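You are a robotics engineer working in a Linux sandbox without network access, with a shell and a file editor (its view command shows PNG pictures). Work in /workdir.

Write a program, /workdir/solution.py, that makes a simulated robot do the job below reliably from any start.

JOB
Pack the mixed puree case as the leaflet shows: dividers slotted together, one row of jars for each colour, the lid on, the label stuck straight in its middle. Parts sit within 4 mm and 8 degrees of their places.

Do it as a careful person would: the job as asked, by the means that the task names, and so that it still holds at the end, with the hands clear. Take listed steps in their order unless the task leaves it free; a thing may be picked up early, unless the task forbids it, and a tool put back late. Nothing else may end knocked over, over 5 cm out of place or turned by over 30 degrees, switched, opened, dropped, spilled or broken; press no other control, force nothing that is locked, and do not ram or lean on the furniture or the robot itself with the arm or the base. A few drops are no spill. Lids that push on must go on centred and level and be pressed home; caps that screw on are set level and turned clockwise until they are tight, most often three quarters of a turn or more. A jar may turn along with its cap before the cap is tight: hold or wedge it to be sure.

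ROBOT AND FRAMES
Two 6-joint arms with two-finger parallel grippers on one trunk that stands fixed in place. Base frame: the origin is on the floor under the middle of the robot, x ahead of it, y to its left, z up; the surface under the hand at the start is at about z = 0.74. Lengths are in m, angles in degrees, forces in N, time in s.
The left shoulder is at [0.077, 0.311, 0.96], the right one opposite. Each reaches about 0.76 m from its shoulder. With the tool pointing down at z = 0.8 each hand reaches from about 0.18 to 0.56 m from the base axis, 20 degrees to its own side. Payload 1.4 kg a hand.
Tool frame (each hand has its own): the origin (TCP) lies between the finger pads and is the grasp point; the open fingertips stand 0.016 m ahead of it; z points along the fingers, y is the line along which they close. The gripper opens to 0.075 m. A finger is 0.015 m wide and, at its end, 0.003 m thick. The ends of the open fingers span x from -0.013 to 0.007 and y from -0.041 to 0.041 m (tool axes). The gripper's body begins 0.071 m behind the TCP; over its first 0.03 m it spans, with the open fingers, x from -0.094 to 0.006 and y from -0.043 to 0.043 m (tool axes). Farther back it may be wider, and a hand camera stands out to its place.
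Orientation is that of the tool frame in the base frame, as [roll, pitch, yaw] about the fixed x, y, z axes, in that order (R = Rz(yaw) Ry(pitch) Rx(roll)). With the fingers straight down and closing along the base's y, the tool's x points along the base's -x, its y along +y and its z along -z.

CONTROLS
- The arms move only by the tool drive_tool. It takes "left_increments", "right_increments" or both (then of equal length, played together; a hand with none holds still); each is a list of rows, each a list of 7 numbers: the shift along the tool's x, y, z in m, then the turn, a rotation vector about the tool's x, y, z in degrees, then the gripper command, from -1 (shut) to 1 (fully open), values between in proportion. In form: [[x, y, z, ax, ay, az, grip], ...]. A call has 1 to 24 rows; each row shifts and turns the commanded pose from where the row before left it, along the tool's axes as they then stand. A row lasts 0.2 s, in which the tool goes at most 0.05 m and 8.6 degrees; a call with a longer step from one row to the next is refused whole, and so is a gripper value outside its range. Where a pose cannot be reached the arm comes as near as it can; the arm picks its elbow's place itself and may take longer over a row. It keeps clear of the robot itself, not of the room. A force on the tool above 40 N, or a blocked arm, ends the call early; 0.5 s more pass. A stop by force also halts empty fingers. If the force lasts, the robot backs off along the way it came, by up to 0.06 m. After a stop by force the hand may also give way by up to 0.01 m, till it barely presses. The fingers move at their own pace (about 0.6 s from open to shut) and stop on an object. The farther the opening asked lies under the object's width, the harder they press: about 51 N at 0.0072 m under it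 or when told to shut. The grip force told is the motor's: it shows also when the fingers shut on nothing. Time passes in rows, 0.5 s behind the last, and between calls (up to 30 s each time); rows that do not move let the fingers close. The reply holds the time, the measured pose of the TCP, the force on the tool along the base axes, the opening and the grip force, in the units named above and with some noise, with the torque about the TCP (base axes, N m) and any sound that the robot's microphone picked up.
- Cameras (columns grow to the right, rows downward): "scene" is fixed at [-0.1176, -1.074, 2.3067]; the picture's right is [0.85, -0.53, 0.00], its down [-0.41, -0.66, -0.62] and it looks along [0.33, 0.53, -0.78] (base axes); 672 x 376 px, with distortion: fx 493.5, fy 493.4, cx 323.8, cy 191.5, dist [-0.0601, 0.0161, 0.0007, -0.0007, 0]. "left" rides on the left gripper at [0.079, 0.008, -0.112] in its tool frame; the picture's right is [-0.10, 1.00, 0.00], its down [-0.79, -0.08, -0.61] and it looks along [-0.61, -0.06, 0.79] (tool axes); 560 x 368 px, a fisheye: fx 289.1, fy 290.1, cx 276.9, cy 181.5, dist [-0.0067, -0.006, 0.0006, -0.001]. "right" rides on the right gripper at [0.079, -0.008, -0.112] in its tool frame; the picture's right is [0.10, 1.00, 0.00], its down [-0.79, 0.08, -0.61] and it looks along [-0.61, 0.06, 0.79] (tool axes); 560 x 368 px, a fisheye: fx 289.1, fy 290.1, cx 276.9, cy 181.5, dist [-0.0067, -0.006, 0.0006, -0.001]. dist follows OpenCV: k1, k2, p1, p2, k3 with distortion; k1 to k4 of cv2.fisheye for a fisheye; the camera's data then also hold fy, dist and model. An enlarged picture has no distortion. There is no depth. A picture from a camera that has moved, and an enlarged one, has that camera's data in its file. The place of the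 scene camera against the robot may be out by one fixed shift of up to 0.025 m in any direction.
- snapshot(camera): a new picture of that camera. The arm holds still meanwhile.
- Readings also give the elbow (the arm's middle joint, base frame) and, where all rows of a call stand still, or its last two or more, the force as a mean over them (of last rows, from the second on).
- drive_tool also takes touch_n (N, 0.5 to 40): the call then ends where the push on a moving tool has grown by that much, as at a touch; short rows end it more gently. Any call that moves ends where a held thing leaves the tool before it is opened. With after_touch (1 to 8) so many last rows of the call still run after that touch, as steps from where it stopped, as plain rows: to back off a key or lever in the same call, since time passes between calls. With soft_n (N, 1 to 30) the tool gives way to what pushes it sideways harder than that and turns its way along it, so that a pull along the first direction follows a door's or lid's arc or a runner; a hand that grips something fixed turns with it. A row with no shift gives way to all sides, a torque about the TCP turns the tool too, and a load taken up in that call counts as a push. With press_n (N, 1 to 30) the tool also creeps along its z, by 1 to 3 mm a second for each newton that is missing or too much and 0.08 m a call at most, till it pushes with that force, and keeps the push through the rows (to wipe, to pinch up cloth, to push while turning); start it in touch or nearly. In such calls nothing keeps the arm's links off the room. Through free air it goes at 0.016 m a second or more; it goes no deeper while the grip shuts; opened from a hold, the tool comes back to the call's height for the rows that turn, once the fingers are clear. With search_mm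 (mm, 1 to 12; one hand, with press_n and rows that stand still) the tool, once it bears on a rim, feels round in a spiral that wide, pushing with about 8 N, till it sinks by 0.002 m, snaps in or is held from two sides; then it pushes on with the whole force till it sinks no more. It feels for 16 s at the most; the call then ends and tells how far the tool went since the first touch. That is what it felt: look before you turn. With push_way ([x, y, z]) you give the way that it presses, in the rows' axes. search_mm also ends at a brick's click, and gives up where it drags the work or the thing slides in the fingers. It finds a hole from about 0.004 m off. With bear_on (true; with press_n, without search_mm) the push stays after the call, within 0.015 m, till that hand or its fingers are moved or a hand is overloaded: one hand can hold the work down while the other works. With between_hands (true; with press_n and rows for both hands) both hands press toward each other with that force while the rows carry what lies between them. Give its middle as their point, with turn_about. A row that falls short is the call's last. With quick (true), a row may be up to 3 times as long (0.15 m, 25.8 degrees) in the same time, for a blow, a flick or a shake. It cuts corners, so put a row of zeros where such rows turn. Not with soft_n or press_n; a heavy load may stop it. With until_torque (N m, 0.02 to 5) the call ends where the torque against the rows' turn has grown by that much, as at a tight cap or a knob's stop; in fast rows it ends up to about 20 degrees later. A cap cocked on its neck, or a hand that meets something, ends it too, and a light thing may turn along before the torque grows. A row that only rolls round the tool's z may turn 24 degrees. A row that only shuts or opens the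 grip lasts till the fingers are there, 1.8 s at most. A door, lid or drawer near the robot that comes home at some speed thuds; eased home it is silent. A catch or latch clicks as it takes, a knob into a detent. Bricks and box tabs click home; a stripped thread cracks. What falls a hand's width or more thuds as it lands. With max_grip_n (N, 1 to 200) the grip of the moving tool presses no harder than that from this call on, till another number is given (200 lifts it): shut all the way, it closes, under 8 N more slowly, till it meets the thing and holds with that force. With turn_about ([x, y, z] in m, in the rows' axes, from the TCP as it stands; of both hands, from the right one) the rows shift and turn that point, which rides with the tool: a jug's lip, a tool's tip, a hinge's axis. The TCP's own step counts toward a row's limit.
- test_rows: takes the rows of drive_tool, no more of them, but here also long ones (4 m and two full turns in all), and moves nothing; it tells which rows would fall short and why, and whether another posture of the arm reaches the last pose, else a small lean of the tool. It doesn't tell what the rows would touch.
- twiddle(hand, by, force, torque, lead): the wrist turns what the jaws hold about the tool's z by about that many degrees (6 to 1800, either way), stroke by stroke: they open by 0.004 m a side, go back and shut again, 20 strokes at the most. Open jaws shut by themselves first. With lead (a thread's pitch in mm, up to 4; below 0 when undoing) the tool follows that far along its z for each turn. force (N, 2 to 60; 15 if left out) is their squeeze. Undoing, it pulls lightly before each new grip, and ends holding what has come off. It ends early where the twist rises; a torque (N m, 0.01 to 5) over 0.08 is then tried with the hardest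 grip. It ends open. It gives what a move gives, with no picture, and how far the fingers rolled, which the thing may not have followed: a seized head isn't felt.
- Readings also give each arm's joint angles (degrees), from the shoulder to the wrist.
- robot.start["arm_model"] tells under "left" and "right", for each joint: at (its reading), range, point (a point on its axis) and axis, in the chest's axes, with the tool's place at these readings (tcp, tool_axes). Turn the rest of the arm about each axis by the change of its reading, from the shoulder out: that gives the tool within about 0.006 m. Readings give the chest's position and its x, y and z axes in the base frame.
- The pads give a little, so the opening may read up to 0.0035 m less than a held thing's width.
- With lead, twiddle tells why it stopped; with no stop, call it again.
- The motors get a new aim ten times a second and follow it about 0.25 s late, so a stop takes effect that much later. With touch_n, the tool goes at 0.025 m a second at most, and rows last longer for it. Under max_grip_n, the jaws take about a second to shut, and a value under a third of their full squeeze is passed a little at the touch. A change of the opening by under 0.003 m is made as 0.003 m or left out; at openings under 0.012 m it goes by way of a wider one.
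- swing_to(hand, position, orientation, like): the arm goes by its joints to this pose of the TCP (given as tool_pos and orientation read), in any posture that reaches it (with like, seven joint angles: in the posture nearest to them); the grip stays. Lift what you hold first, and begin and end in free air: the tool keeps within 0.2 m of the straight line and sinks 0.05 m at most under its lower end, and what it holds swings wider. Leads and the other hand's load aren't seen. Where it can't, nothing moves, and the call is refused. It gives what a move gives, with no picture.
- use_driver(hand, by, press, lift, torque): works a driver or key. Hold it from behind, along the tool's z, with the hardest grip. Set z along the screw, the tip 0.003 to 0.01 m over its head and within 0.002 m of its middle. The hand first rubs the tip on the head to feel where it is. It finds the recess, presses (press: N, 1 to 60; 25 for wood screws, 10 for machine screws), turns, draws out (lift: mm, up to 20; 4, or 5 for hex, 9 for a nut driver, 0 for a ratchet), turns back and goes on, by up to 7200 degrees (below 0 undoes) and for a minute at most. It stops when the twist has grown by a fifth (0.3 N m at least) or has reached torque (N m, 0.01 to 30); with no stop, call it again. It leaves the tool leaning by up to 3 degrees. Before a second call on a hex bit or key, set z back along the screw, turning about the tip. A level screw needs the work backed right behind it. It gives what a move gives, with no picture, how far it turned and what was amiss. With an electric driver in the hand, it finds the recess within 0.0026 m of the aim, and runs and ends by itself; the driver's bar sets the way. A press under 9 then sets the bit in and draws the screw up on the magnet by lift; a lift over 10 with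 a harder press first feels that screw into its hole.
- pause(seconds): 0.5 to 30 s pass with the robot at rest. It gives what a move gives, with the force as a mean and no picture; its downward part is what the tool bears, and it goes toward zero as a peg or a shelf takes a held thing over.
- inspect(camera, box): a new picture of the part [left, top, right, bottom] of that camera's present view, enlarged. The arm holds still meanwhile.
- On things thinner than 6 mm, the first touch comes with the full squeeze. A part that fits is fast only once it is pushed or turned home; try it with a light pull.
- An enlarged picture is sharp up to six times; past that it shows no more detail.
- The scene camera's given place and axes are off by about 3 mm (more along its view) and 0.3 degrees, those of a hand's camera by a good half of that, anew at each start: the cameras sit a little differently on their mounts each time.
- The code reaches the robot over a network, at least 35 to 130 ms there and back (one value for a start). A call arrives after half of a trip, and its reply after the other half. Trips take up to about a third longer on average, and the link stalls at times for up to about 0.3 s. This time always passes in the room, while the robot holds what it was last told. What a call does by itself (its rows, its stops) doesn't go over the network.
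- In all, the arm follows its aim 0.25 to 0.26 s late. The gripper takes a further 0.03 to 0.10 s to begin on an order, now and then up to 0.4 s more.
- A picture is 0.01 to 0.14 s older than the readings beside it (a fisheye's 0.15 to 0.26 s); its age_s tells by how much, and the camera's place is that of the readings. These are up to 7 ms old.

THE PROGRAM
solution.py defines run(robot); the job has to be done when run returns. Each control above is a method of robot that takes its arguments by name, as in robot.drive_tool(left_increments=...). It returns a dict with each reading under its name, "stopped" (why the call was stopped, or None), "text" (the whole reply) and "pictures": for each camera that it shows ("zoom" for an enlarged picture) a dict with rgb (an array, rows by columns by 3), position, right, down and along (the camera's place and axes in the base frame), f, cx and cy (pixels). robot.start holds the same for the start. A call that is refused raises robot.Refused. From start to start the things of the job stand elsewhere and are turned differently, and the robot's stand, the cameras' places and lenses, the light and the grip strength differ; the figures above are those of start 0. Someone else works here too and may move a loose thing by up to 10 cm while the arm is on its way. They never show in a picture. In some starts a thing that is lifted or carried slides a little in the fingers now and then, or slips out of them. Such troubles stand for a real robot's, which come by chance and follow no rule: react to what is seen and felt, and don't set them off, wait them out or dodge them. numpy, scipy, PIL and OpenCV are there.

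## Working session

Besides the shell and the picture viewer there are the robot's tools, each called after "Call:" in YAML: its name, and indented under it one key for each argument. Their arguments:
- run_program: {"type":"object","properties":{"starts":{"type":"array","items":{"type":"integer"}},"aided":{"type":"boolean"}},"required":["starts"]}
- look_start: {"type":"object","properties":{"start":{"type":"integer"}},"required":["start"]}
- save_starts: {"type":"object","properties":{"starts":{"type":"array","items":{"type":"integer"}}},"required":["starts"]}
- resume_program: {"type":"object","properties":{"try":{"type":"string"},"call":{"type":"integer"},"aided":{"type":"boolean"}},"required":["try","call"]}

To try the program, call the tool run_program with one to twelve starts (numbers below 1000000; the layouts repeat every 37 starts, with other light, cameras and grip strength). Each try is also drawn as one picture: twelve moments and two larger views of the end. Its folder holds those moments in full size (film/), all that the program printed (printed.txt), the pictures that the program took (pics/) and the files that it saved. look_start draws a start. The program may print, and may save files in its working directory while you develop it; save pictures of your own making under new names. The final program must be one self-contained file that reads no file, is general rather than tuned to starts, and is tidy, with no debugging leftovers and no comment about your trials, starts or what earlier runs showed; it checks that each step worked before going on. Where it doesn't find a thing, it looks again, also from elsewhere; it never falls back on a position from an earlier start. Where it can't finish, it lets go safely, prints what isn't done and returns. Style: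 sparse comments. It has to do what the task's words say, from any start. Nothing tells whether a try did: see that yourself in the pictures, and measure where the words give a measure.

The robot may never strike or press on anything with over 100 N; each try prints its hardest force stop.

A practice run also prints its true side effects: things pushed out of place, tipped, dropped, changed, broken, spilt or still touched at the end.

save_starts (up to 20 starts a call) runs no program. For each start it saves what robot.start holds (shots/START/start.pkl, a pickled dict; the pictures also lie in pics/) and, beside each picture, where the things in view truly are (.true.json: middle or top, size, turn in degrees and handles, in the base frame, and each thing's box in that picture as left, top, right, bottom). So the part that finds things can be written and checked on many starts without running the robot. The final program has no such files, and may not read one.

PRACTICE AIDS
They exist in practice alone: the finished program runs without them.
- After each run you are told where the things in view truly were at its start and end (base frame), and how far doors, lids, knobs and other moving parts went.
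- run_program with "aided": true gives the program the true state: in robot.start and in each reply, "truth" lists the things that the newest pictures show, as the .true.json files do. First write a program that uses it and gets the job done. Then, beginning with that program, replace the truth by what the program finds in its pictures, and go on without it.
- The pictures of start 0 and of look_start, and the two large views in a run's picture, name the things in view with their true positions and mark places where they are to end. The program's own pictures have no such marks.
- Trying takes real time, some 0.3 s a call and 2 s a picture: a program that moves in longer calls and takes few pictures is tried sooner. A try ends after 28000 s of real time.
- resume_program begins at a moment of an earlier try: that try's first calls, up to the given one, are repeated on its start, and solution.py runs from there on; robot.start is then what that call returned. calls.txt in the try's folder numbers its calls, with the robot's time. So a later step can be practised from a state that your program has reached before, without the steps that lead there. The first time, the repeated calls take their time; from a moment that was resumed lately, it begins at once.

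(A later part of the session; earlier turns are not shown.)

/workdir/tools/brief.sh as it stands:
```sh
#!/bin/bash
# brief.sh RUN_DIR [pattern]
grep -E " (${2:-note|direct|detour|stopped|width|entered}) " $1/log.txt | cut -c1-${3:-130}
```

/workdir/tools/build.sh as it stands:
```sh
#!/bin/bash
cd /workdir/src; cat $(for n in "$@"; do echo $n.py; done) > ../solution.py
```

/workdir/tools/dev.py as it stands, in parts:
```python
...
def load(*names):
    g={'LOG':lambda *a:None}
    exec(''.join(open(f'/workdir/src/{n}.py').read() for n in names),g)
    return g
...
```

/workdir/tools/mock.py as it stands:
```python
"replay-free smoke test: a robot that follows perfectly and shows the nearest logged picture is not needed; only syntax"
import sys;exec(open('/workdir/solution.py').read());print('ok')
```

```bash
cd /workdir; for s in 9 18 12; do echo == $s; tools/brief.sh runs/033_start$s 'note|detour' 130; done; for s in 18 12; do sed -n '/lid plans/,$p' runs/033_start$s/log.txt | grep "^#" | cut -c1-120; done; grep -n "pause" runs/033_start*/calls.txt; python3 - <<'E'
import pickle
L=pickle.load(open('/workdir/runs/033_start18/log.pkl','rb'))['log']
for t in L[-1]['truth']: print(t)
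print(len(L))
E
```

```text
== 9
== 18
#110 note lid plan (0.5376 -0.5072 0.7692|[ 0.   0.  -6.4]) [90. 12. 12.]
== 12
#29 note caught long strip 2 0.06523 0
#68 note trouble a pose is out of reach
#124 note lid plan (0.4514 -0.5794 0.7697|[  0.    0.  -28.5]) [-90.  18.  12.]
#110 lid plans 13
#110 note lid plan (0.5376 -0.5072 0.7692|[ 0.   0.  -6.4]) [90. 12. 12.]
#111 check right lid n71/77 odd0.5 d[-0.5  0.  -0.9] [0. 0. 0.]
#113 width 0.0299 0.03224
#114 width 0.0265 0.026
#115 width 0.026
#117 check left case n119/119 odd0.4 d[-0.9 -0.9  0. ] [-0.  0. -0.]
#118 watch lid n102/103 odd1.3 d[-3.4  0.7 -2.5] [-0.2  1.6 -1.9]
#119 watch lid n130/133 odd0.6 d[-0.2 -0.  -0.6] [ 0.1 -0.1  0.1]
#119 lid 2 [-1.4  0.3  0.6] [-0.8  1.   0.5]
#120 watch lid n137/141 odd0.3 d[-0.4 -0.1 -0. ] [ 0.1  0.  -0. ]
#120 lid 3 [-0.  -1.2  0.2] [ 0.2 -1.3 -1.5]
#121 watch lid n138/141 odd0.3 d[ 0.4 -0.  -0.2] [0.  0.1 0.2]
#121 lid 4 [-0.2  0.1  0.8] [-0.6 -0.7 -1.6]
#122 watch lid n137/140 odd0.7 d[ 0.8 -0.5 -0. ] [ 0.1 -0.   0.1]
#124 lid plans 4
#124 note lid plan (0.4514 -0.5794 0.7697|[  0.    0.  -28.5]) [-90.  18.  12.]
#125 check right lid n56/63 odd0.9 d[-0.6 -0.   0.8] [-0.1 -0.  -0. ]
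#127 width 0.0293 0.03496
#128 width 0.0267 0.0261
#129 width 0.0261
#131 check left case n125/125 odd0.5 d[ 0.   0.2 -0.4] [ 0.1 -0.  -0. ]
#131 Traceback (most recent call last):
runs/033_start12/calls.txt:827:827 1174.4 s pause
runs/033_start18/calls.txt:801:801 1112.3 s pause
runs/033_start9/calls.txt:785:785 1092.9 s pause
{'name': 'puree case', 'centre': [0.444, -0.048, 0.777], 'size': [0.241, 0.176, 0.075], 'yaw': 175.0, 'tilt': 0, 'foot_top_z': [0.74, 0.815]}
{'name': 'long divider strip', 'centre': [0.448, -0.019, 0.77], 'size': [0.23, 0.003, 0.048], 'yaw': -5.0, 'tilt': 0, 'foot_top_z': [0.745, 0.794]}
{'name': 'long divider strip', 'centre': [0.443, -0.077, 0.77], 'size': [0.23, 0.003, 0.048], 'yaw': -5.0, 'tilt': 0, 'foot_top_z': [0.745, 0.794]}
{'name': 'short divider strip', 'centre': [0.502, -0.053, 0.769], 'size': [0.165, 0.003, 0.05], 'yaw': 86.0, 'tilt': 0, 'foot_top_z': [0.744, 0.794]}
{'name': 'short divider strip', 'centre': [0.445, -0.048, 0.769], 'size': [0.165, 0.003, 0.05], 'yaw': 85.0, 'tilt': 0, 'foot_top_z': [0.744, 0.794]}
{'name': 'short divider strip', 'centre': [0.388, -0.043, 0.769], 'size': [0.165, 0.003, 0.05], 'yaw': 85.0, 'tilt': 0, 'foot_top_z': [0.744, 0.794]}
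{'name': 'puree jar', 'centre': [0.356, -0.097, 0.778], 'size': [0.052, 0.051, 0.068], 'yaw': 99.0, 'tilt': 0, 'foot_top_z': [0.744, 0.812]}
{'name': 'puree jar', 'centre': [0.411, -0.103, 0.778], 'size': [0.052, 0.051, 0.068], 'yaw': 15.0, 'tilt': 0, 'foot_top_z': [0.744, 0.812]}
{'name': 'puree jar', 'centre': [0.468, -0.108, 0.778], 'size': [0.052, 0.051, 0.068], 'yaw': -50.0, 'tilt': 0, 'foot_top_z': [0.744, 0.812]}
{'name': 'puree jar', 'centre': [0.526, -0.113, 0.778], 'size': [0.052, 0.051, 0.068], 'yaw': -167.0, 'tilt': 0, 'foot_top_z': [0.744, 0.812]}
{'name': 'puree jar', 'centre': [0.475, -0.05, 0.778], 'size': [0.052, 0.051, 0.068], 'yaw': -176.0, 'tilt': 0, 'foot_top_z': [0.744, 0.812]}
{'name': 'puree jar', 'centre': [0.358, -0.04, 0.778], 'size': [0.052, 0.051, 0.068], 'yaw': -165.0, 'tilt': 0, 'foot_top_z': [0.744, 0.812]}
{'name': 'puree jar', 'centre': [0.53, -0.053, 0.778], 'size': [0.052, 0.051, 0.068], 'yaw': 26.0, 'tilt': 0, 'foot_top_z': [0.744, 0.812]}
{'name': 'puree jar', 'centre': [0.533, 0.003, 0.778], 'size': [0.052, 0.051, 0.068], 'yaw': -140.0, 'tilt': 0, 'foot_top_z': [0.744, 0.812]}
{'name': 'puree jar', 'centre': [0.479, 0.005, 0.778], 'size': [0.052, 0.051, 0.068], 'yaw': 16.0, 'tilt': 0, 'foot_top_z': [0.744, 0.812]}
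{'name': 'puree jar', 'centre': [0.42, 0.012, 0.778], 'size': [0.052, 0.051, 0.068], 'yaw': -76.0, 'tilt': 0, 'foot_top_z': [0.744, 0.812]}
124
```

```bash
cd /workdir && ls && wc -l src/*.py && ls tools && cat tools/b.sh
```

```text
calib.pkl
layouts
pics
runs
shots
solution.py
src
start0
tools
   203 src/arm.py
   288 src/bench.py
    56 src/dbg.py
    60 src/find.py
   192 src/jars.py
    48 src/job.py
   107 src/kin.py
   156 src/lid.py
   205 src/models.py
    69 src/room.py
   115 src/shot.py
    96 src/strips.py
   115 src/track.py
    44 src/view.py
    86 src/world.py
    30 src/x0.py
    81 src/x1.py
    34 src/x2.py
    12 src/x3.py
    22 src/x4.py
    40 src/xb.py
    24 src/xh.py
    44 src/xs.py
    42 src/xv.py
  2169 total
b.sh
both.sh
brief.sh
build.sh
cal.py
calib.py
dev.py
dims.py
ed.py
mklay.py
mock.py
mont.py
pics.py
reach.py
sim.py
simall.sh
stubs.py
t_body.py
t_body2.py
t_cal.py
t_cal2.py
t_cal3.py
t_case.py
t_cnt.py
t_find.py
t_fing.py
t_fing2.py
t_held.py
t_jar.py
t_jar2.py
t_label.py
t_label2.py
t_label3.py
t_lid.py
t_lid2.py
t_lid3.py
t_res.py
t_slip.py
t_tmp.py
t_truth.py
cd /workdir; tools/build.sh kin view track shot arm world find models room bench strips jars lid job "$@" dbg && python3 tools/mock.py
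```

```bash
cd /workdir && cat src/kin.py src/arm.py src/world.py
```

```text
from functools import lru_cache
from itertools import product

import numpy as np
import cv2
from scipy.optimize import linear_sum_assignment
from scipy.spatial import ConvexHull
from scipy.spatial.distance import cdist
from scipy.spatial.transform import Rotation as Rot

SIDE = {'left': 1, 'right': -1}
LO = np.radians([-148, -88, 2, -88, 2, -118])
HI = np.radians([148, 118, 175, 88, 178, 118])
FOLDED = np.radians(155)
FLIP = np.diag([-1., 1, -1])


def rx(a):
    c, s = np.cos(a), np.sin(a)
    return np.array([[1, 0, 0], [0, c, -s], [0, s, c]])


def ry(a):
    c, s = np.cos(a), np.sin(a)
    return np.array([[c, 0, s], [0, 1, 0], [-s, 0, c]])


def rz(a):
    c, s = np.cos(a), np.sin(a)
    return np.array([[c, -s, 0], [s, c, 0], [0, 0, 1]])


def pose(p=(0, 0, 0), R=None):
    T = np.eye(4)
    T[:3, 3] = p
    if R is not None:
        T[:3, :3] = R
    return T


def inv(T):
    return pose(-T[:3, :3].T @ T[:3, 3], T[:3, :3].T)


def apply(T, P):
    return np.asarray(P, float) @ T[:3, :3].T + T[:3, 3]


def rotvec(R):
    return Rot.from_matrix(R).as_rotvec()


def rotmat(v):
    return cv2.Rodrigues(np.asarray(v, float))[0]


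def wrap(a, period=2 * np.pi):
    return (a + period / 2) % period - period / 2


def aim(heading, tilt=0.):
    """Tool axes with level jaws, the fingers leaning from straight down toward the heading."""
    return rz(heading) @ ry(-tilt) @ FLIP


def pinch(heading, dip, roll):
    """Tool axes with one finger above the other, pointing along the heading and down by the dip."""
    return aim(heading, np.pi / 2 - dip) @ rz(roll)


def chain(hand, q):
    """Joint origins, joint axes and the tool's pose."""
    R0 = rz(q[0])
    base = np.array([.06, .3 * SIDE[hand], .96])
    shoulder = base + R0 @ [.02, 0, 0]
    elbow = shoulder + R0 @ ry(q[1]) @ [0, 0, .264]
    wrist = elbow + R0 @ ry(q[1] + q[2] - np.pi / 2) @ [.245, 0, .06]
    R4 = R0 @ ry(q[1] + q[2] + q[3] - np.pi)
    cross = wrist + R4 @ [0, 0, -.074]
    R5 = R4 @ rx(q[4] - np.pi / 2)
    R = R5 @ rz(q[5]) @ FLIP
    origins = np.array([base, shoulder, elbow, wrist, cross, cross])
    axes = np.array([R0[:, 2], R0[:, 1], R0[:, 1], R0[:, 1], R4[:, 0], R5[:, 2]])
    return origins, axes, pose(cross + R @ [.044, 0, .1663], R)


def fk(hand, q):
    return chain(hand, q)[2]


def ik(hand, T):
    """Joint angles with the elbow up, and the room left to the nearest limit (below 0: out of reach)."""
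    w = apply(T, [-.044, 0, -.1663]) - [.06, .3 * SIDE[hand], .96]
    yaw = np.arctan2(w[1], w[0])
    M = rz(-yaw) @ T[:3, :3] @ FLIP
    pitch = np.arctan2(M[0, 2], M[2, 2])
    swing = -np.arcsin(np.clip(M[1, 2], -1, 1))
    roll = np.arctan2(M[1, 0], M[1, 1])
    r = np.hypot(w[0], w[1]) - .02 + .074 * np.sin(pitch)
    h = w[2] + .074 * np.cos(pitch)
    a, b, d = .264, np.hypot(.245, .06), np.hypot(r, h)
    bend = np.arccos(np.clip((d * d - a * a - b * b) / (2 * a * b), -1, 1))
    q1 = np.arctan2(r, h) - np.arctan2(b * np.sin(bend), a + b * np.cos(bend))
    q2 = bend + np.arctan2(.06, .245)
    q = np.array([yaw, q1, q2, pitch + np.pi - q1 - q2, swing + np.pi / 2, roll])
    room = min((q - LO).min(), (HI - q).min(), FOLDED - q2, (bend - .35) / 2 + 10 * min(a + b - d, 0))
    return q, room


class Trouble(Exception):
    pass


def reading(reply, hand):
    return pose(reply[hand + '_tool_pos'], Rot.from_euler('xyz', reply[hand + '_orientation'], degrees=True).as_matrix())


def difference(A, B):
    """The nudge that takes pose A to pose B."""
    M = inv(A) @ B
    return np.r_[M[:3, 3], rotvec(M[:3, :3])]


def between(A, B, s):
    return nudge(A, s * difference(A, B))


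def shifted(T, d):
    return pose(T[:3, 3] + d, T[:3, :3])


def true_tool(hand, q, err):
    """The tool's pose with the errors of stand, joints and hand mount."""
    base = pose([.06, .3 * SIDE[hand], .96])
    return nudge(nudge(base, err[:6]) @ inv(base) @ fk(hand, q + err[6:12]), err[12:])


def torques(hand, q, load, own=1):
    """What the weights of a load and of the arm itself ask of each joint."""
    origins, axes, T = chain(hand, q)
    masses = ((origins[2], 1.1 * own, 2), (origins[3], .72 * own, 3), (origins[4], .62 * own, 4),
              (apply(T, [-.03, 0, -.09]), .7 * own, 6), (T[:3, 3], load, 6))
    return sum(9.81 * mass * np.cross(axes, P - origins)[:, 2] * (np.arange(6) < n) for P, mass, n in masses)


class Arm:
    PLAY = np.radians([.15, .08, .02, .03, .11, .09])
    GIVE = np.radians([0, .06, .02, .35, .3, 0])
    DEAD = np.radians([.03, .05, .05, .08, .08, .15])
    STIFF = np.array([80., 80, 80, 35, 35, 35])

    def __init__(self, robot, hand):
        self.robot, self.hand = robot, hand
        self.friction = np.radians([.35, 1.1, .65, .62, .62, .6])
        self.bias = np.radians([0, 0, -.4, .2, 0, 0])
        self.err = np.zeros(18)
        self.cmd = reading(robot.start, hand)
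        self.mount = inv(self.cmd) @ View(robot.start['pictures'][hand]).told
        self.q = ik(hand, self.cmd)[0]
        self.play = np.zeros(6)
        self.way = np.zeros(6)
        self.opening = robot.start[hand + '_opening']
        self.grip, self.synced = 1., False
        self.held = self.in_hand = self.lost = self.first = None

    def load(self):
        return self.held.weight if self.held else 0

    def flex(self, q):
        return -self.GIVE * torques(self.hand, q, self.load())

    def link(self):
        return self.q + self.play + self.flex(self.q)

    def tool(self):
        return true_tool(self.hand, self.link(), self.err)

    def solve(self, T):
        """Link angles that truly put the tool at T, and the room left to the limits."""
        guess = T
        for _ in range(4):
            q, room = ik(self.hand, guess)
            guess = guess @ inv(true_tool(self.hand, q, self.err)) @ T
        return q, room

    def sag(self, q):
        return torques(self.hand, q, self.load(), 0) / self.STIFF

    def take(self, reply):
        q = ik(self.hand, reading(reply, self.hand))[0]
        self.q, self.play = q, np.clip(self.play - (q - self.q), -self.PLAY, self.PLAY)
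        self.opening = reply[self.hand + '_opening']

    def send(self, poses, still=1, **options):
        rows, at = [], self.cmd
        for T in poses:
            d = difference(at, T)
            n = int(max(np.linalg.norm(d[:3]) / .049, np.linalg.norm(d[3:]) / .148)) + 1
            for k in range(n):
                step = difference(between(at, T, k / n), between(at, T, (k + 1) / n))
                rows.append([*map(float, step[:3]), *map(float, np.degrees(step[3:])), self.grip])
            at = T
        rows += [[0.] * 6 + [self.grip]] * still
        for k in range(0, len(rows), 24):
            reply = self.robot.drive_tool(**{self.hand + '_increments': rows[k:k + 24]}, **options)
            why = reply['stopped'] or ('out of reach' in reply['text'] and 'a pose is out of reach')
            if self.held and (reply[self.hand + '_opening'] < .5 * self.held.width or 'left the tool' in str(why)):
                LOG('note', 'lost', self.held.name, why)
                why, self.lost, self.held = f'the {self.held.name} slipped out', self.held, None
            if why:
                self.take(reply)
                self.cmd, self.synced = reading(reply, self.hand), False
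                self.way[:] = 0
                LOG('stopped', self.hand, why)
                raise Trouble(why)
        self.cmd = at
        return reply

    def sync(self):
        """Make the commanded pose known again; needs free air."""
        T = fk(self.hand, self.q)
        angles = Rot.from_matrix(T[:3, :3]).as_euler('xyz', degrees=True)
        try:
            reply = self.robot.swing_to(hand=self.hand, position=T[:3, 3].tolist(), orientation=angles.tolist())
        except self.robot.Refused:
            return
        self.take(reply)
        self.cmd, self.synced = T, True
        self.way[:] = 0

    def follow(self, path, still=1):
        """Run through link angles, leading each joint by its friction and play."""
        q, play, way = self.q.copy(), self.play.copy(), self.way.copy()
        lead = ik(self.hand, self.cmd)[0] - q - self.sag(q)
        poses, turned = [], np.array([q, play])
        for link in path:
            link = link - self.flex(link)
            e = link - q - play
            go = abs(e) > self.DEAD
            sign = np.sign(e)
            care = np.where((sign != way) & (len(path) == 1), .75, 1)
            lead = np.where(go, self.bias + sign * self.friction * care, lead)
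            if not poses and len(path) > 1 and (go & (sign != way)).any():
                poses.append(fk(self.hand, q + lead + self.sag(q)))
            turned = np.where(go & (sign != way), [q, play], turned)
            play = np.where(go, -sign * self.PLAY, play)
            q = np.where(go, link - play, q)
            way = np.where(go, sign, way)
            poses.append(fk(self.hand, np.clip(q + lead + self.sag(q), LO + .005, HI - .005)))
        far = abs(q - self.q).max() > .08
        reply = self.send(poses, still)
        self.q, self.play = turned
        self.take(reply)
        self.way = way
        short = (q - self.q) * go * (care == 1)
        if abs(short).max() > .1:
            self.synced = False
        short = np.clip(short, -.012, .012) * .6 if far else np.clip(short, -.006, .006) * .3
        self.bias += short
        self.friction = np.clip(self.friction + .2 * short * way, .003, .028)

    def miss(self, T, point=(0, 0, 0)):
        """How far a point of the tool is from where pose T has it, and the turn between them."""
        now = self.tool()
        return apply(T, point) - apply(now, point), np.linalg.norm(difference(now, T)[3:])

    def settle(self, T, tol=.001, point=(0, 0, 0), tries=6):
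        for _ in range(tries):
            d, turn = self.miss(T, point)
            if np.linalg.norm(d * [1, 1, .5]) < tol and turn < 10 * tol:
                return True
            self.follow(self.links([T]))
        return False

    def sink(self, goal, start, end, point, step=.003):
        """Go down along goal(height) in small, corrected steps; gives the height where the hand stays."""
        height, idle, waits = start, 0, 0
        d = self.miss(goal(height), point)[0]
        while idle < 3 and height - d[2] > end + .001:
            last = height - d[2]
            waits = waits + 1 if np.hypot(*d[:2]) > .0015 and waits < 2 and d[2] > -.003 else 0
            height = max(min(height - step * (not waits), last), last - .006, end - .002)
            self.follow(self.links([goal(height)]))
            d = self.miss(goal(height), point)[0]
            idle = idle + 1 if height - d[2] > last - .001 and d[2] < -.002 else 0
            LOG('sink', '%.1f' % ((height - d[2]) * 1e3), d * 1e3)
        return height - d[2]

    def through(self, stops, pace=.02, still=1):
        """Go along straight lines, by about the pace in each row."""
        poses = []
        for A, B in zip([self.tool()] + stops, stops):
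            d = difference(A, B)
            n = int(max(np.linalg.norm(d[:3]) / pace, np.linalg.norm(d[3:]) / min(.1, 6 * pace))) + 1
            poses += [between(A, B, (k + 1) / n) for k in range(n)]
        self.follow(self.links(poses), still)

    def line(self, T, pace=.02, still=1):
        self.through([T], pace, still)

    def links(self, poses):
        solved = [self.solve(T) for T in poses]
        if min(room for _, room in solved) < -.1:
            raise Trouble('a pose is out of reach')
        return [q for q, _ in solved]

    def fingers(self, width, force=None, rows=2):
        self.grip = float(np.clip(2 * width / .075 - 1, -1, 1))
        self.take(self.send([], rows, **({'max_grip_n': force} if force else {})))
        return self.opening


class Calibration:
    """One filter over both arms' hidden errors and the places of the things they look at."""
    JITTER = np.diag([.0004] * 3 + [.0012] * 3) ** 2

    def __init__(self, arms):
        self.arms = arms
        self.slots = {'left': 0, 'right': 18}
        spread = [.01] * 3 + [.012, .025, .008] + [.008, .015, .015, .045, .025, .01] + [.003] * 3 + [.005, .005, .04]
        self.x = np.zeros(36)
        self.P = np.diag(spread * 2) ** 2
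        for hand in arms:
            for p in ([.35, .1, .85], [.35, .5, .85], [.5, .3, .85]):
                q = ik(hand, pose(np.multiply(p, [1, SIDE[hand], 1]), aim(0, .2)))[0]
                H = self.slopes(lambda x: true_tool(hand, q, self.errors(hand, x)), self.own(hand))[:3]
                self.P -= self.P @ H.T @ np.linalg.solve(H @ self.P @ H.T + np.eye(3) * .012 ** 2, H @ self.P)

    def own(self, hand):
        return list(range(self.slots[hand], self.slots[hand] + 18))

    def errors(self, hand, x):
        return x[self.slots[hand]:self.slots[hand] + 18]

    def slopes(self, f, which, x=None):
        x = self.x if x is None else x
        T, H = f(x), np.zeros((6, len(x)))
        for i in which:
            y = x.copy()
            y[i] += 1e-5
            M = inv(T) @ f(y)
            H[:, i] = np.r_[M[:3, 3], M[2, 1], M[0, 2], M[1, 0]] / 1e-5
        return H

    def put(self, name, T, spread=.02, turn=.1, height=0.):
        """Start anew on where a thing stands."""
        if name not in self.slots:
            self.slots[name] = len(self.x)
            self.x = np.r_[self.x, np.zeros(4)]
            self.P = np.pad(self.P, (0, 4))
        i = self.slots[name]
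        self.x[i:i + 4] = *T[:3, 3], np.arctan2(T[1, 0], T[0, 0])
        self.P[i:i + 4] = self.P[:, i:i + 4] = 0
        self.P[i:i + 4, i:i + 4] = np.diag([spread, spread, height + 1e-5, turn]) ** 2

    def loosen(self, name, spread=.002, turn=.015):
        i = self.slots[name]
        self.P[i:i + 4, i:i + 4] += np.diag([spread, spread, 0, turn]) ** 2

    def place(self, name, x=None):
        x = self.x if x is None else x
        i = self.slots[name]
        return pose(x[i:i + 3], rz(x[i + 3]))

    def relative(self, shot, name):
        def f(x):
            return inv(true_tool(shot.hand, shot.link, self.errors(shot.hand, x)) @ shot.mount) @ self.place(name, x)
        return f, self.own(shot.hand) + list(range(self.slots[name], self.slots[name] + 4))

    def jitter(self, T):
        """The camera's own unsteadiness as a spread of the seen thing's pose."""
        R, p = T[:3, :3].T, T[:3, 3]
        A = np.block([[R, -R @ np.cross(np.eye(3), p)], [np.zeros((3, 3)), R]])
        return A @ self.JITTER @ A.T

    def expect(self, shot, name):
        f, which = self.relative(shot, name)
        H, T = self.slopes(f, which), f(self.x)
        return T, H @ self.P @ H.T + self.jitter(T)

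    def learn(self, shot, name, fit):
        f, which = self.relative(shot, name)
        seen = fit['T']
        noise = np.linalg.inv(fit['info'] + 1e-3 * np.eye(6)) + self.jitter(seen)
        x = self.x.copy()
        for _ in range(3):
            H = self.slopes(f, which, x)
            gain = self.P @ H.T @ np.linalg.inv(H @ self.P @ H.T + noise)
            x = self.x + gain @ (difference(f(x), seen) + fit['pull'] + H @ (x - self.x))
        self.x = x
        self.P = self.P - gain @ H @ self.P
        self.P = (self.P + self.P.T) / 2
        own = self.own(shot.hand)
        self.P[own, own] += np.array([5e-5] * 3 + [1.5e-4] * 9 + [5e-5] * 3 + [1.5e-4] * 3) ** 2
        for hand, arm in self.arms.items():
            arm.err = self.errors(hand, x)
```

```bash
cd /workdir && cat src/bench.py src/room.py
```

```text
D = np.radians
ROUGH = np.diag([.007, .007, .01, .04, .04, .05]) ** 2
WIDE = [(.28, .45, 1., 8, 8), (.44, .32, .99, 5, 10), (.28, .14, 1., -12, 8)]
MORE = [(.42, .46, .98, -45, 15), (.42, .12, .98, 35, 15), (.54, .3, .98, -15, 22), (.36, .3, 1., 50, 12), (.36, .3, 1., -50, 12)]


def yaw_of(T):
    return np.arctan2(T[1, 0], T[0, 0])


def radial(hand, P):
    return np.arctan2(P[1] - .3 * SIDE[hand], P[0] - .06)


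def raised(T, by):
    return shifted(T, [0, 0, by])


class Bench:
    """Knows where things are, and moves the arms among them."""

    def __init__(self, robot):
        self.robot = robot
        self.arms = {hand: Arm(robot, hand) for hand in SIDE}
        self.left, self.right = self.arms['left'], self.arms['right']
        self.cal = Calibration(self.arms)
        self.strips = [Strip(i) for i in range(5)]
        self.case, self.rack, self.lid, self.label = Case(), Rack(self.strips), Lid(), Label()
        self.jars, self.standing, self.packed, self.walls = [], [], {}, []

    def where(self, thing):
        if thing in self.packed:
            return self.where(self.case) @ self.packed[thing]
        if thing in self.rack.strips:
            return self.where(self.rack) @ thing.in_rack
        return self.cal.place(thing.name)

    def stand(self, thing, T, spread=.008):
        self.cal.put(thing.name, pose([*T[:2, 3], thing.z], T[:3, :3]), spread, height=thing.lift)
        if thing not in self.standing:
            self.standing.append(thing)

    def other(self, arm):
        return self.left if arm is self.right else self.right

    def room(self, arm, skip=(), alone=False):
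        things = self.standing + list(self.packed) + (self.rack.strips if self.rack in self.standing else [])
        things = [(t, self.where(t)) for t in things if t not in skip]
        blocks = [(T, s) for t, T in things if not isinstance(t, Jar) for s in t.solids] + self.walls
        blocks.append((pose(), block(-.3, .09, -.2, .2, 0, 1.6)))
        other = self.other(arm)
        balls = [] if alone else np.r_[self.balls(other, other.link())[::4], arm_balls(other.hand, other.link())]
        return Room(blocks, [T[:3, 3] for t, T in things if isinstance(t, Jar)], balls)

    def balls(self, arm, q):
        own = hand_balls(arm.hand, round(arm.opening * 1000))
        if arm.held:
            own = np.r_[own, carry(arm.in_hand, outline_balls(arm.held.solids))]
        return np.r_[carry(true_tool(arm.hand, q, arm.err), own), arm_balls(arm.hand, q)]

    def gap(self, arm, room, q):
        balls = self.balls(arm, q)
        return min(room.gap(balls), body_gap(arm.hand, balls[:-8]))

    def leeway(self, arm, room, T, opening):
        balls = carry(T, hand_balls(arm.hand, round(opening * 1000)))
        return min(room.gap(balls), body_gap(arm.hand, balls) - .005)

    def fits(self, arm, room, T, opening, margin):
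        return self.leeway(arm, room, T, opening) > margin

    def allows(self, arm, room, T, opening, margin):
        return self.reaches(arm, T) and self.fits(arm, room, T, opening, margin) and room.gap(arm_balls(arm.hand, arm.solve(T)[0])) > 0

    def reaches(self, arm, T, rise=0.):
        return ik(arm.hand, T)[1] > -.5 and all(arm.solve(raised(T, z))[1] > .06 for z in {0., rise})

    def take(self, arm, thing):
        T = inv(arm.tool()) @ self.where(thing)
        if isinstance(thing, Jar):
            T[1, 3] -= apply(T, [0, 0, .062])[1]
        arm.held, arm.in_hand, arm.first = thing, T, (self.picture(arm), T)

    def measure_held(self, shot):
        arm = shot.arm
        T = arm.held.held(arm.first[0], shot, arm.first[1])
        if T is not None:
            arm.in_hand = T
        return T is not None

    def line_up(self, arm):
        """Measure the held thing and the case in one picture; else the other hand looks for the case."""
        shot, other = self.picture(arm), self.other(arm)
        self.measure_held(shot)
        spread = self.cal.P.copy()
        self.cal.loosen('case')
        if not self.check(shot, self.case, .5):
            self.cal.P = spread
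            seen = self.check(self.look(other, self.where(self.case)[:3, 3] + [0, 0, .06], .3, 0, 40), self.case, .45)
            self.park(other)
            if not seen:
                raise Trouble('the case is not where it was')

    def feel_down(self, arm, goal, start, end, point, offsets, step=.003):
        """Lower goal(height, offset); where it catches, try the other offsets. Gives the one that went in."""
        for offset in offsets:
            arm.line(goal(start, offset), .004)
            now = arm.sink(lambda height: goal(height, offset), start, end, point, step)
            if now < end + .003:
                return offset
            LOG('note', 'caught', arm.held.name, now, offset)
            start = now + .005
            arm.line(goal(start, offset), .003)
        raise Trouble(f'the {arm.held.name} is caught on its way')

    def let_go(self, arm, opening):
        arm.held = None
        arm.fingers(opening, rows=3)

    def travel(self, arm, T):
        """Go to a pose by the joints, round whatever is in the way."""
        if not arm.synced:
            arm.sync()
        (b, space), a, A = arm.solve(T), arm.link(), arm.tool()
        if space < -.05:
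            raise Trouble('a pose is out of reach')
        room = self.room(arm)
        need = min(.02, self.gap(arm, room, a) - .002, self.gap(arm, room, b) - .002)
        yaw = (a[0] + b[0]) / 2
        hub = pose([.06 + .34 * np.cos(yaw), .3 * SIDE[arm.hand] + .34 * np.sin(yaw), .98], aim(yaw, .4))
        straight = [pose(A[:3, 3] + s * (T - A)[:3, 3], between(A, T, s)[:3, :3]) for s in np.arange(1, 7) / 7]
        best = None
        for rise, middle in product((0, .04, .08, .12), ([], [hub], straight)):
            vias = [raised(P, rise) for P in [A][:rise > 0] + middle + [T][:rise > 0]]
            stops = [a] + [q for q, space in map(arm.solve, vias) if space > 0] + [b]
            path = []
            for p, q in zip(stops, stops[1:]):
                far = np.linalg.norm(fk(arm.hand, q)[:3, 3] - fk(arm.hand, p)[:3, 3])
                n = int(max(abs(q - p).max() / .09, far / .03)) + 2
                s = np.arange(1, n + 1) / n
                path += [p + (q - p) * k for k in .5 * s + .5 * s * s * (3 - 2 * s)]
            gap = min(self.gap(arm, room, q) for q in path)
            if best is None or gap > best[0]:
                best = gap, path
            if gap >= need:
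                break
        if best[0] < min(need, .004) - .002:
            raise Trouble('there is no free way for the arm')
        arm.follow(best[1], still=2)

    def post(self, arm, x, y, z, heading, tilt):
        side = SIDE[arm.hand]
        return pose([x, y * side, z], aim(D(heading) * side, D(tilt)))

    def park(self, arm):
        T = self.post(arm, *WIDE[0])
        if np.linalg.norm(arm.tool()[:3, 3] - T[:3, 3]) > .03:
            self.travel(arm, T)

    def withdraw(self, arm):
        """Lift a hand straight up until it is clear of everything."""
        for _ in range(6):
            T = raised(arm.tool(), .025)
            if self.gap(arm, self.room(arm, alone=True), arm.link()) > .02 or not self.reaches(arm, T):
                return
            arm.line(T, .008)

    def picture(self, arm):
        return Shot(self.robot.snapshot(camera=arm.hand)['pictures'][arm.hand], arm)

    def viewpoint(self, arm, P, dist, turn, lean):
        """A free pose that shows a point from about that distance, side and slant."""
        room = self.room(arm)
        options = sorted((abs(dl) / 20 + abs(dt) / 40 + abs(dd) / .06, dl, dt, dd) for dl in range(-25, 45, 5)
                         for dt in range(-90, 91, 15) for dd in (0, -.04, .04, .08, .14, .2))
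        for _, dl, dt, dd in options:
            h, l = radial(arm.hand, P) + D(turn + dt), D(lean + dl)
            R = aim(h, l - D(22))
            eye = P - (dist + dd) * np.array([np.sin(l) * np.cos(h), np.sin(l) * np.sin(h), -np.cos(l)])
            T = pose(eye - R @ arm.mount[:3, 3], R)
            if min(T[2, 3], eye[2] - .01) > .855 and self.reaches(arm, T) and self.gap(arm, room, arm.solve(T)[0]) > .025:
                return T
        raise Trouble('there is nowhere to look from')

    def look(self, arm, P, dist=.24, turn=0, lean=30):
        self.travel(arm, self.viewpoint(arm, np.asarray(P), dist, turn, lean))
        return self.picture(arm)

    def check(self, shot, thing, share=.6):
        """Whether the picture shows a standing thing where it should be; refines all that is known."""
        T, cov = self.cal.expect(shot, thing.name)
        fit = fit_thing(shot, thing, T, 2 * cov)
        ok = bool(fit) and fit['share'] > share and fit['odd'] < 5
        LOG('check', shot.hand, thing.name, fit)
        if ok:
            self.cal.learn(shot, thing.name, fit)
        return ok

    def spot(self, thing, shots, box=(.1, .95, -.8, .7)):
        """Find a thing anew in some pictures."""
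        found = [(v, T, shot) for shot in shots for v, T in search(shot, thing.level, thing.pattern, box, D(thing.yaws))]
        for value, T, shot in sorted(found, key=lambda f: -f[0])[:4]:
            T = pose([*T[:2, 3], thing.z], T[:3, :3])
            fit = fit_thing(shot, thing, inv(shot.camera()) @ T, ROUGH) if value > thing.likely else None
            LOG('spot', shot.hand, thing.name, fit, value, T)
            if fit and fit['share'] > thing.share:
                self.stand(thing, T, .03)
                if np.linalg.norm(fit['T'][:3, 3]) < thing.near:
                    self.cal.learn(shot, thing.name, fit)
                return True
        return False

    def seek(self, arm, thing, shots=(), **options):
        """Find a thing in the given pictures, else from other places."""
        if self.spot(thing, shots, **options):
            return
        for view in WIDE + MORE:
            self.travel(arm, self.post(arm, *view))
            if self.spot(thing, [self.picture(arm)], **options):
                return
        raise Trouble(f'the {thing.name} is not to be seen')

    def confirm(self, arm, thing, shot):
        if not self.check(shot, thing):
            self.cal.loosen(thing.name, .007, .05)
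            if not self.check(shot, thing, thing.share):
                self.seek(arm, thing, [shot])

    def tour(self, arm, views):
        shots = []
        for view in views:
            self.travel(arm, self.post(arm, *view))
            shots.append(self.picture(arm))
        return shots

    def circle(self, arm, thing, views):
        shots = []
        for turn, lean, dist in views:
            shots.append(self.look(arm, [*self.where(thing)[:2, 3], thing.level], dist, turn, lean))
            self.confirm(arm, thing, shots[-1])
        return shots

    def count_jars(self, shots):
        """List the jars that stand on the table."""
        self.standing = [t for t in self.standing if not isinstance(t, Jar)]
        for colour in Jar.HUES:
            free = [jar for jar in self.jars if jar.colour == colour and jar not in self.packed]
            for value, p, _ in find_jars(shots, colour, 10):
                covered = any((abs(apply(inv(self.where(t)), [*p, 0])[:2]) < [.125, .095]).all()
                              for t in (self.lid, self.case) if t in self.standing)
                if free and value > .55 and not covered:
                    self.stand(free[0], pose([*p, TABLE]))
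                    near = sorted(shots, key=lambda s: np.linalg.norm(s.camera()[:2, 3] - p))
                    if sum(self.check(shot, free[0], .62) for shot in near) > (value < .75):
                        free.pop(0)
                    else:
                        self.standing.remove(free[0])
        return all(jar in self.standing or jar in self.packed for jar in self.jars)

    def survey(self):
        left, right = self.left, self.right
        self.jars = [Jar(colour, i) for colour in Jar.HUES for i in range(4)]
        seen_left = self.tour(left, WIDE[::-1])
        wide = self.tour(right, WIDE)
        left.mount, right.mount = true_mount(seen_left), true_mount(wide)
        self.seek(right, self.case, wide)
        close = self.circle(right, self.case, [(0, 28, .26), (55, 28, .24), (-50, 28, .24), (0, 48, .22), (15, 20, .19)])
        for shot in wide:
            self.check(shot, self.case)
        self.seek(right, self.rack, wide)
        close += self.circle(right, self.rack, [(0, 30, .22)])
        self.seek(right, self.lid, wide + close[-1:])
        self.park(right)
        seen_left += self.circle(left, self.case, [(0, 45, .28), (-40, 45, .28), (35, 35, .26)])
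        for shot in seen_left[:3]:
            self.check(shot, self.case)
        seen_left += self.tour(left, MORE[:2])
        self.seek(left, self.label, seen_left)
        seen_left += self.circle(left, self.label, [(0, 35, .18)])
        shots = wide + close + seen_left
        if not self.count_jars(shots):
            shots += self.tour(left, MORE[2:])
            self.count_jars(shots)
        C = self.where(self.case)
        self.far_side = np.sign(C[0, 1] + .3 * C[1, 1])
        self.ground = np.array([self.where(t)[:2, 3] for t in self.standing])


@lru_cache(None)
def hand_balls(hand, millimetres):
    """Spheres (x, y, z, radius) that cover the hand at an opening, in the tool's frame."""
    levels, backs, thicks = np.array(FINGER[::-1]).T
    balls = []
    for z in (.016, .012, .007, .002, -.003, -.009, -.016, -.024, -.033, -.043, -.053, -.063):
        back, thick = np.interp(z, levels, backs), np.interp(z, levels, thicks)
        for s in np.linspace(0, 1, 3 + int(-back / .012)):
            balls += [[.006 + s * (back - .006), side * (millimetres / 2000 + y), z, 0]
                      for side in (1, -1) for y in (0, thick * (1 - .4 * s))]
    balls += [[x, y, z, .008] for x in np.linspace(-.086, -.002, 7) for y in np.linspace(-.038, .038, 7) for z in (-.077, -.095)]
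    balls += [[x, .008 * SIDE[hand], z, r] for x, z, r in ((.079, -.112, .02), (.088, -.124, .022), (.06, -.13, .018),
                                                          (.04, -.135, .018), (.02, -.135, .018))]
    return np.array(balls + [[-.044, 0, -.125, .04], [-.044, 0, -.166, .04]])


def outline_balls(solids):
    """Points on the edges of some blocks."""
    points = []
    for centre, half in solids:
        for axis in range(3):
            line = np.linspace(-1, 1, int(half[axis] / .006) + 2)
            points += [centre + half * np.roll([s, u, v], axis) for s in line for u in (1, -1) for v in (1, -1)]
    return np.c_[points, np.zeros(len(points))]


def carry(T, balls):
    return np.c_[apply(T, balls[:, :3]), balls[:, 3]]


def arm_balls(hand, q):
    origins = chain(hand, q)[0]
    points = [a + s * (b - a) for a, b, n in ((origins[2], origins[3], 6), (origins[3], origins[4], 2))
              for s in np.linspace(0, 1, n)]
    return np.c_[points, np.full(len(points), .042)]


def body_gap(hand, balls):
    """How far a hand keeps from its own shoulder and from the robot's post."""
    x, y, _, r = balls.T
    shoulder = np.hypot(x - .06, y - .3 * SIDE[hand]) - .085
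    return (np.minimum(shoulder, np.hypot(x, np.maximum(abs(y) - .06, 0)) - .135) - r).min()


class Room:
    """What stands around a hand: blocks, jars and the other arm."""

    def __init__(self, blocks, jars, balls):
        self.turns = np.array([T[:3, :3] for T, _ in blocks])
        self.centres = np.array([apply(T, solid[0]) for T, solid in blocks])
        self.halves = np.array([solid[1] for _, solid in blocks])
        self.jars, self.balls = np.reshape(jars, (-1, 3)), balls

    def gap(self, balls, floor=TABLE):
        P, r = balls[:, :3], balls[:, 3]
        gaps = [(P[:, 2] - r).min() - floor]
        d = abs((P - self.centres[:, None]) @ self.turns) - self.halves[:, None]
        gaps.append((np.linalg.norm(np.maximum(d, 0), axis=2) + np.minimum(d.max(2), 0) - r).min())
        low = P[:, 2] - r < .87
        if len(self.jars) and low.any():
            d = P[low] - self.jars[:, None]
            for radius, height in ((.0255, .052), (.022, .068)):
                out, up = np.hypot(d[..., 0], d[..., 1]) - radius, d[..., 2] - height
                gaps.append((np.hypot(np.maximum(out, 0), np.maximum(up, 0)) + np.minimum(np.maximum(out, up), 0) - r[low]).min())
        if len(self.balls):
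            gaps.append((cdist(P[::3], self.balls[:, :3]) - r[::3, None] - self.balls[:, 3]).min() - .025)
        return min(gaps)
```

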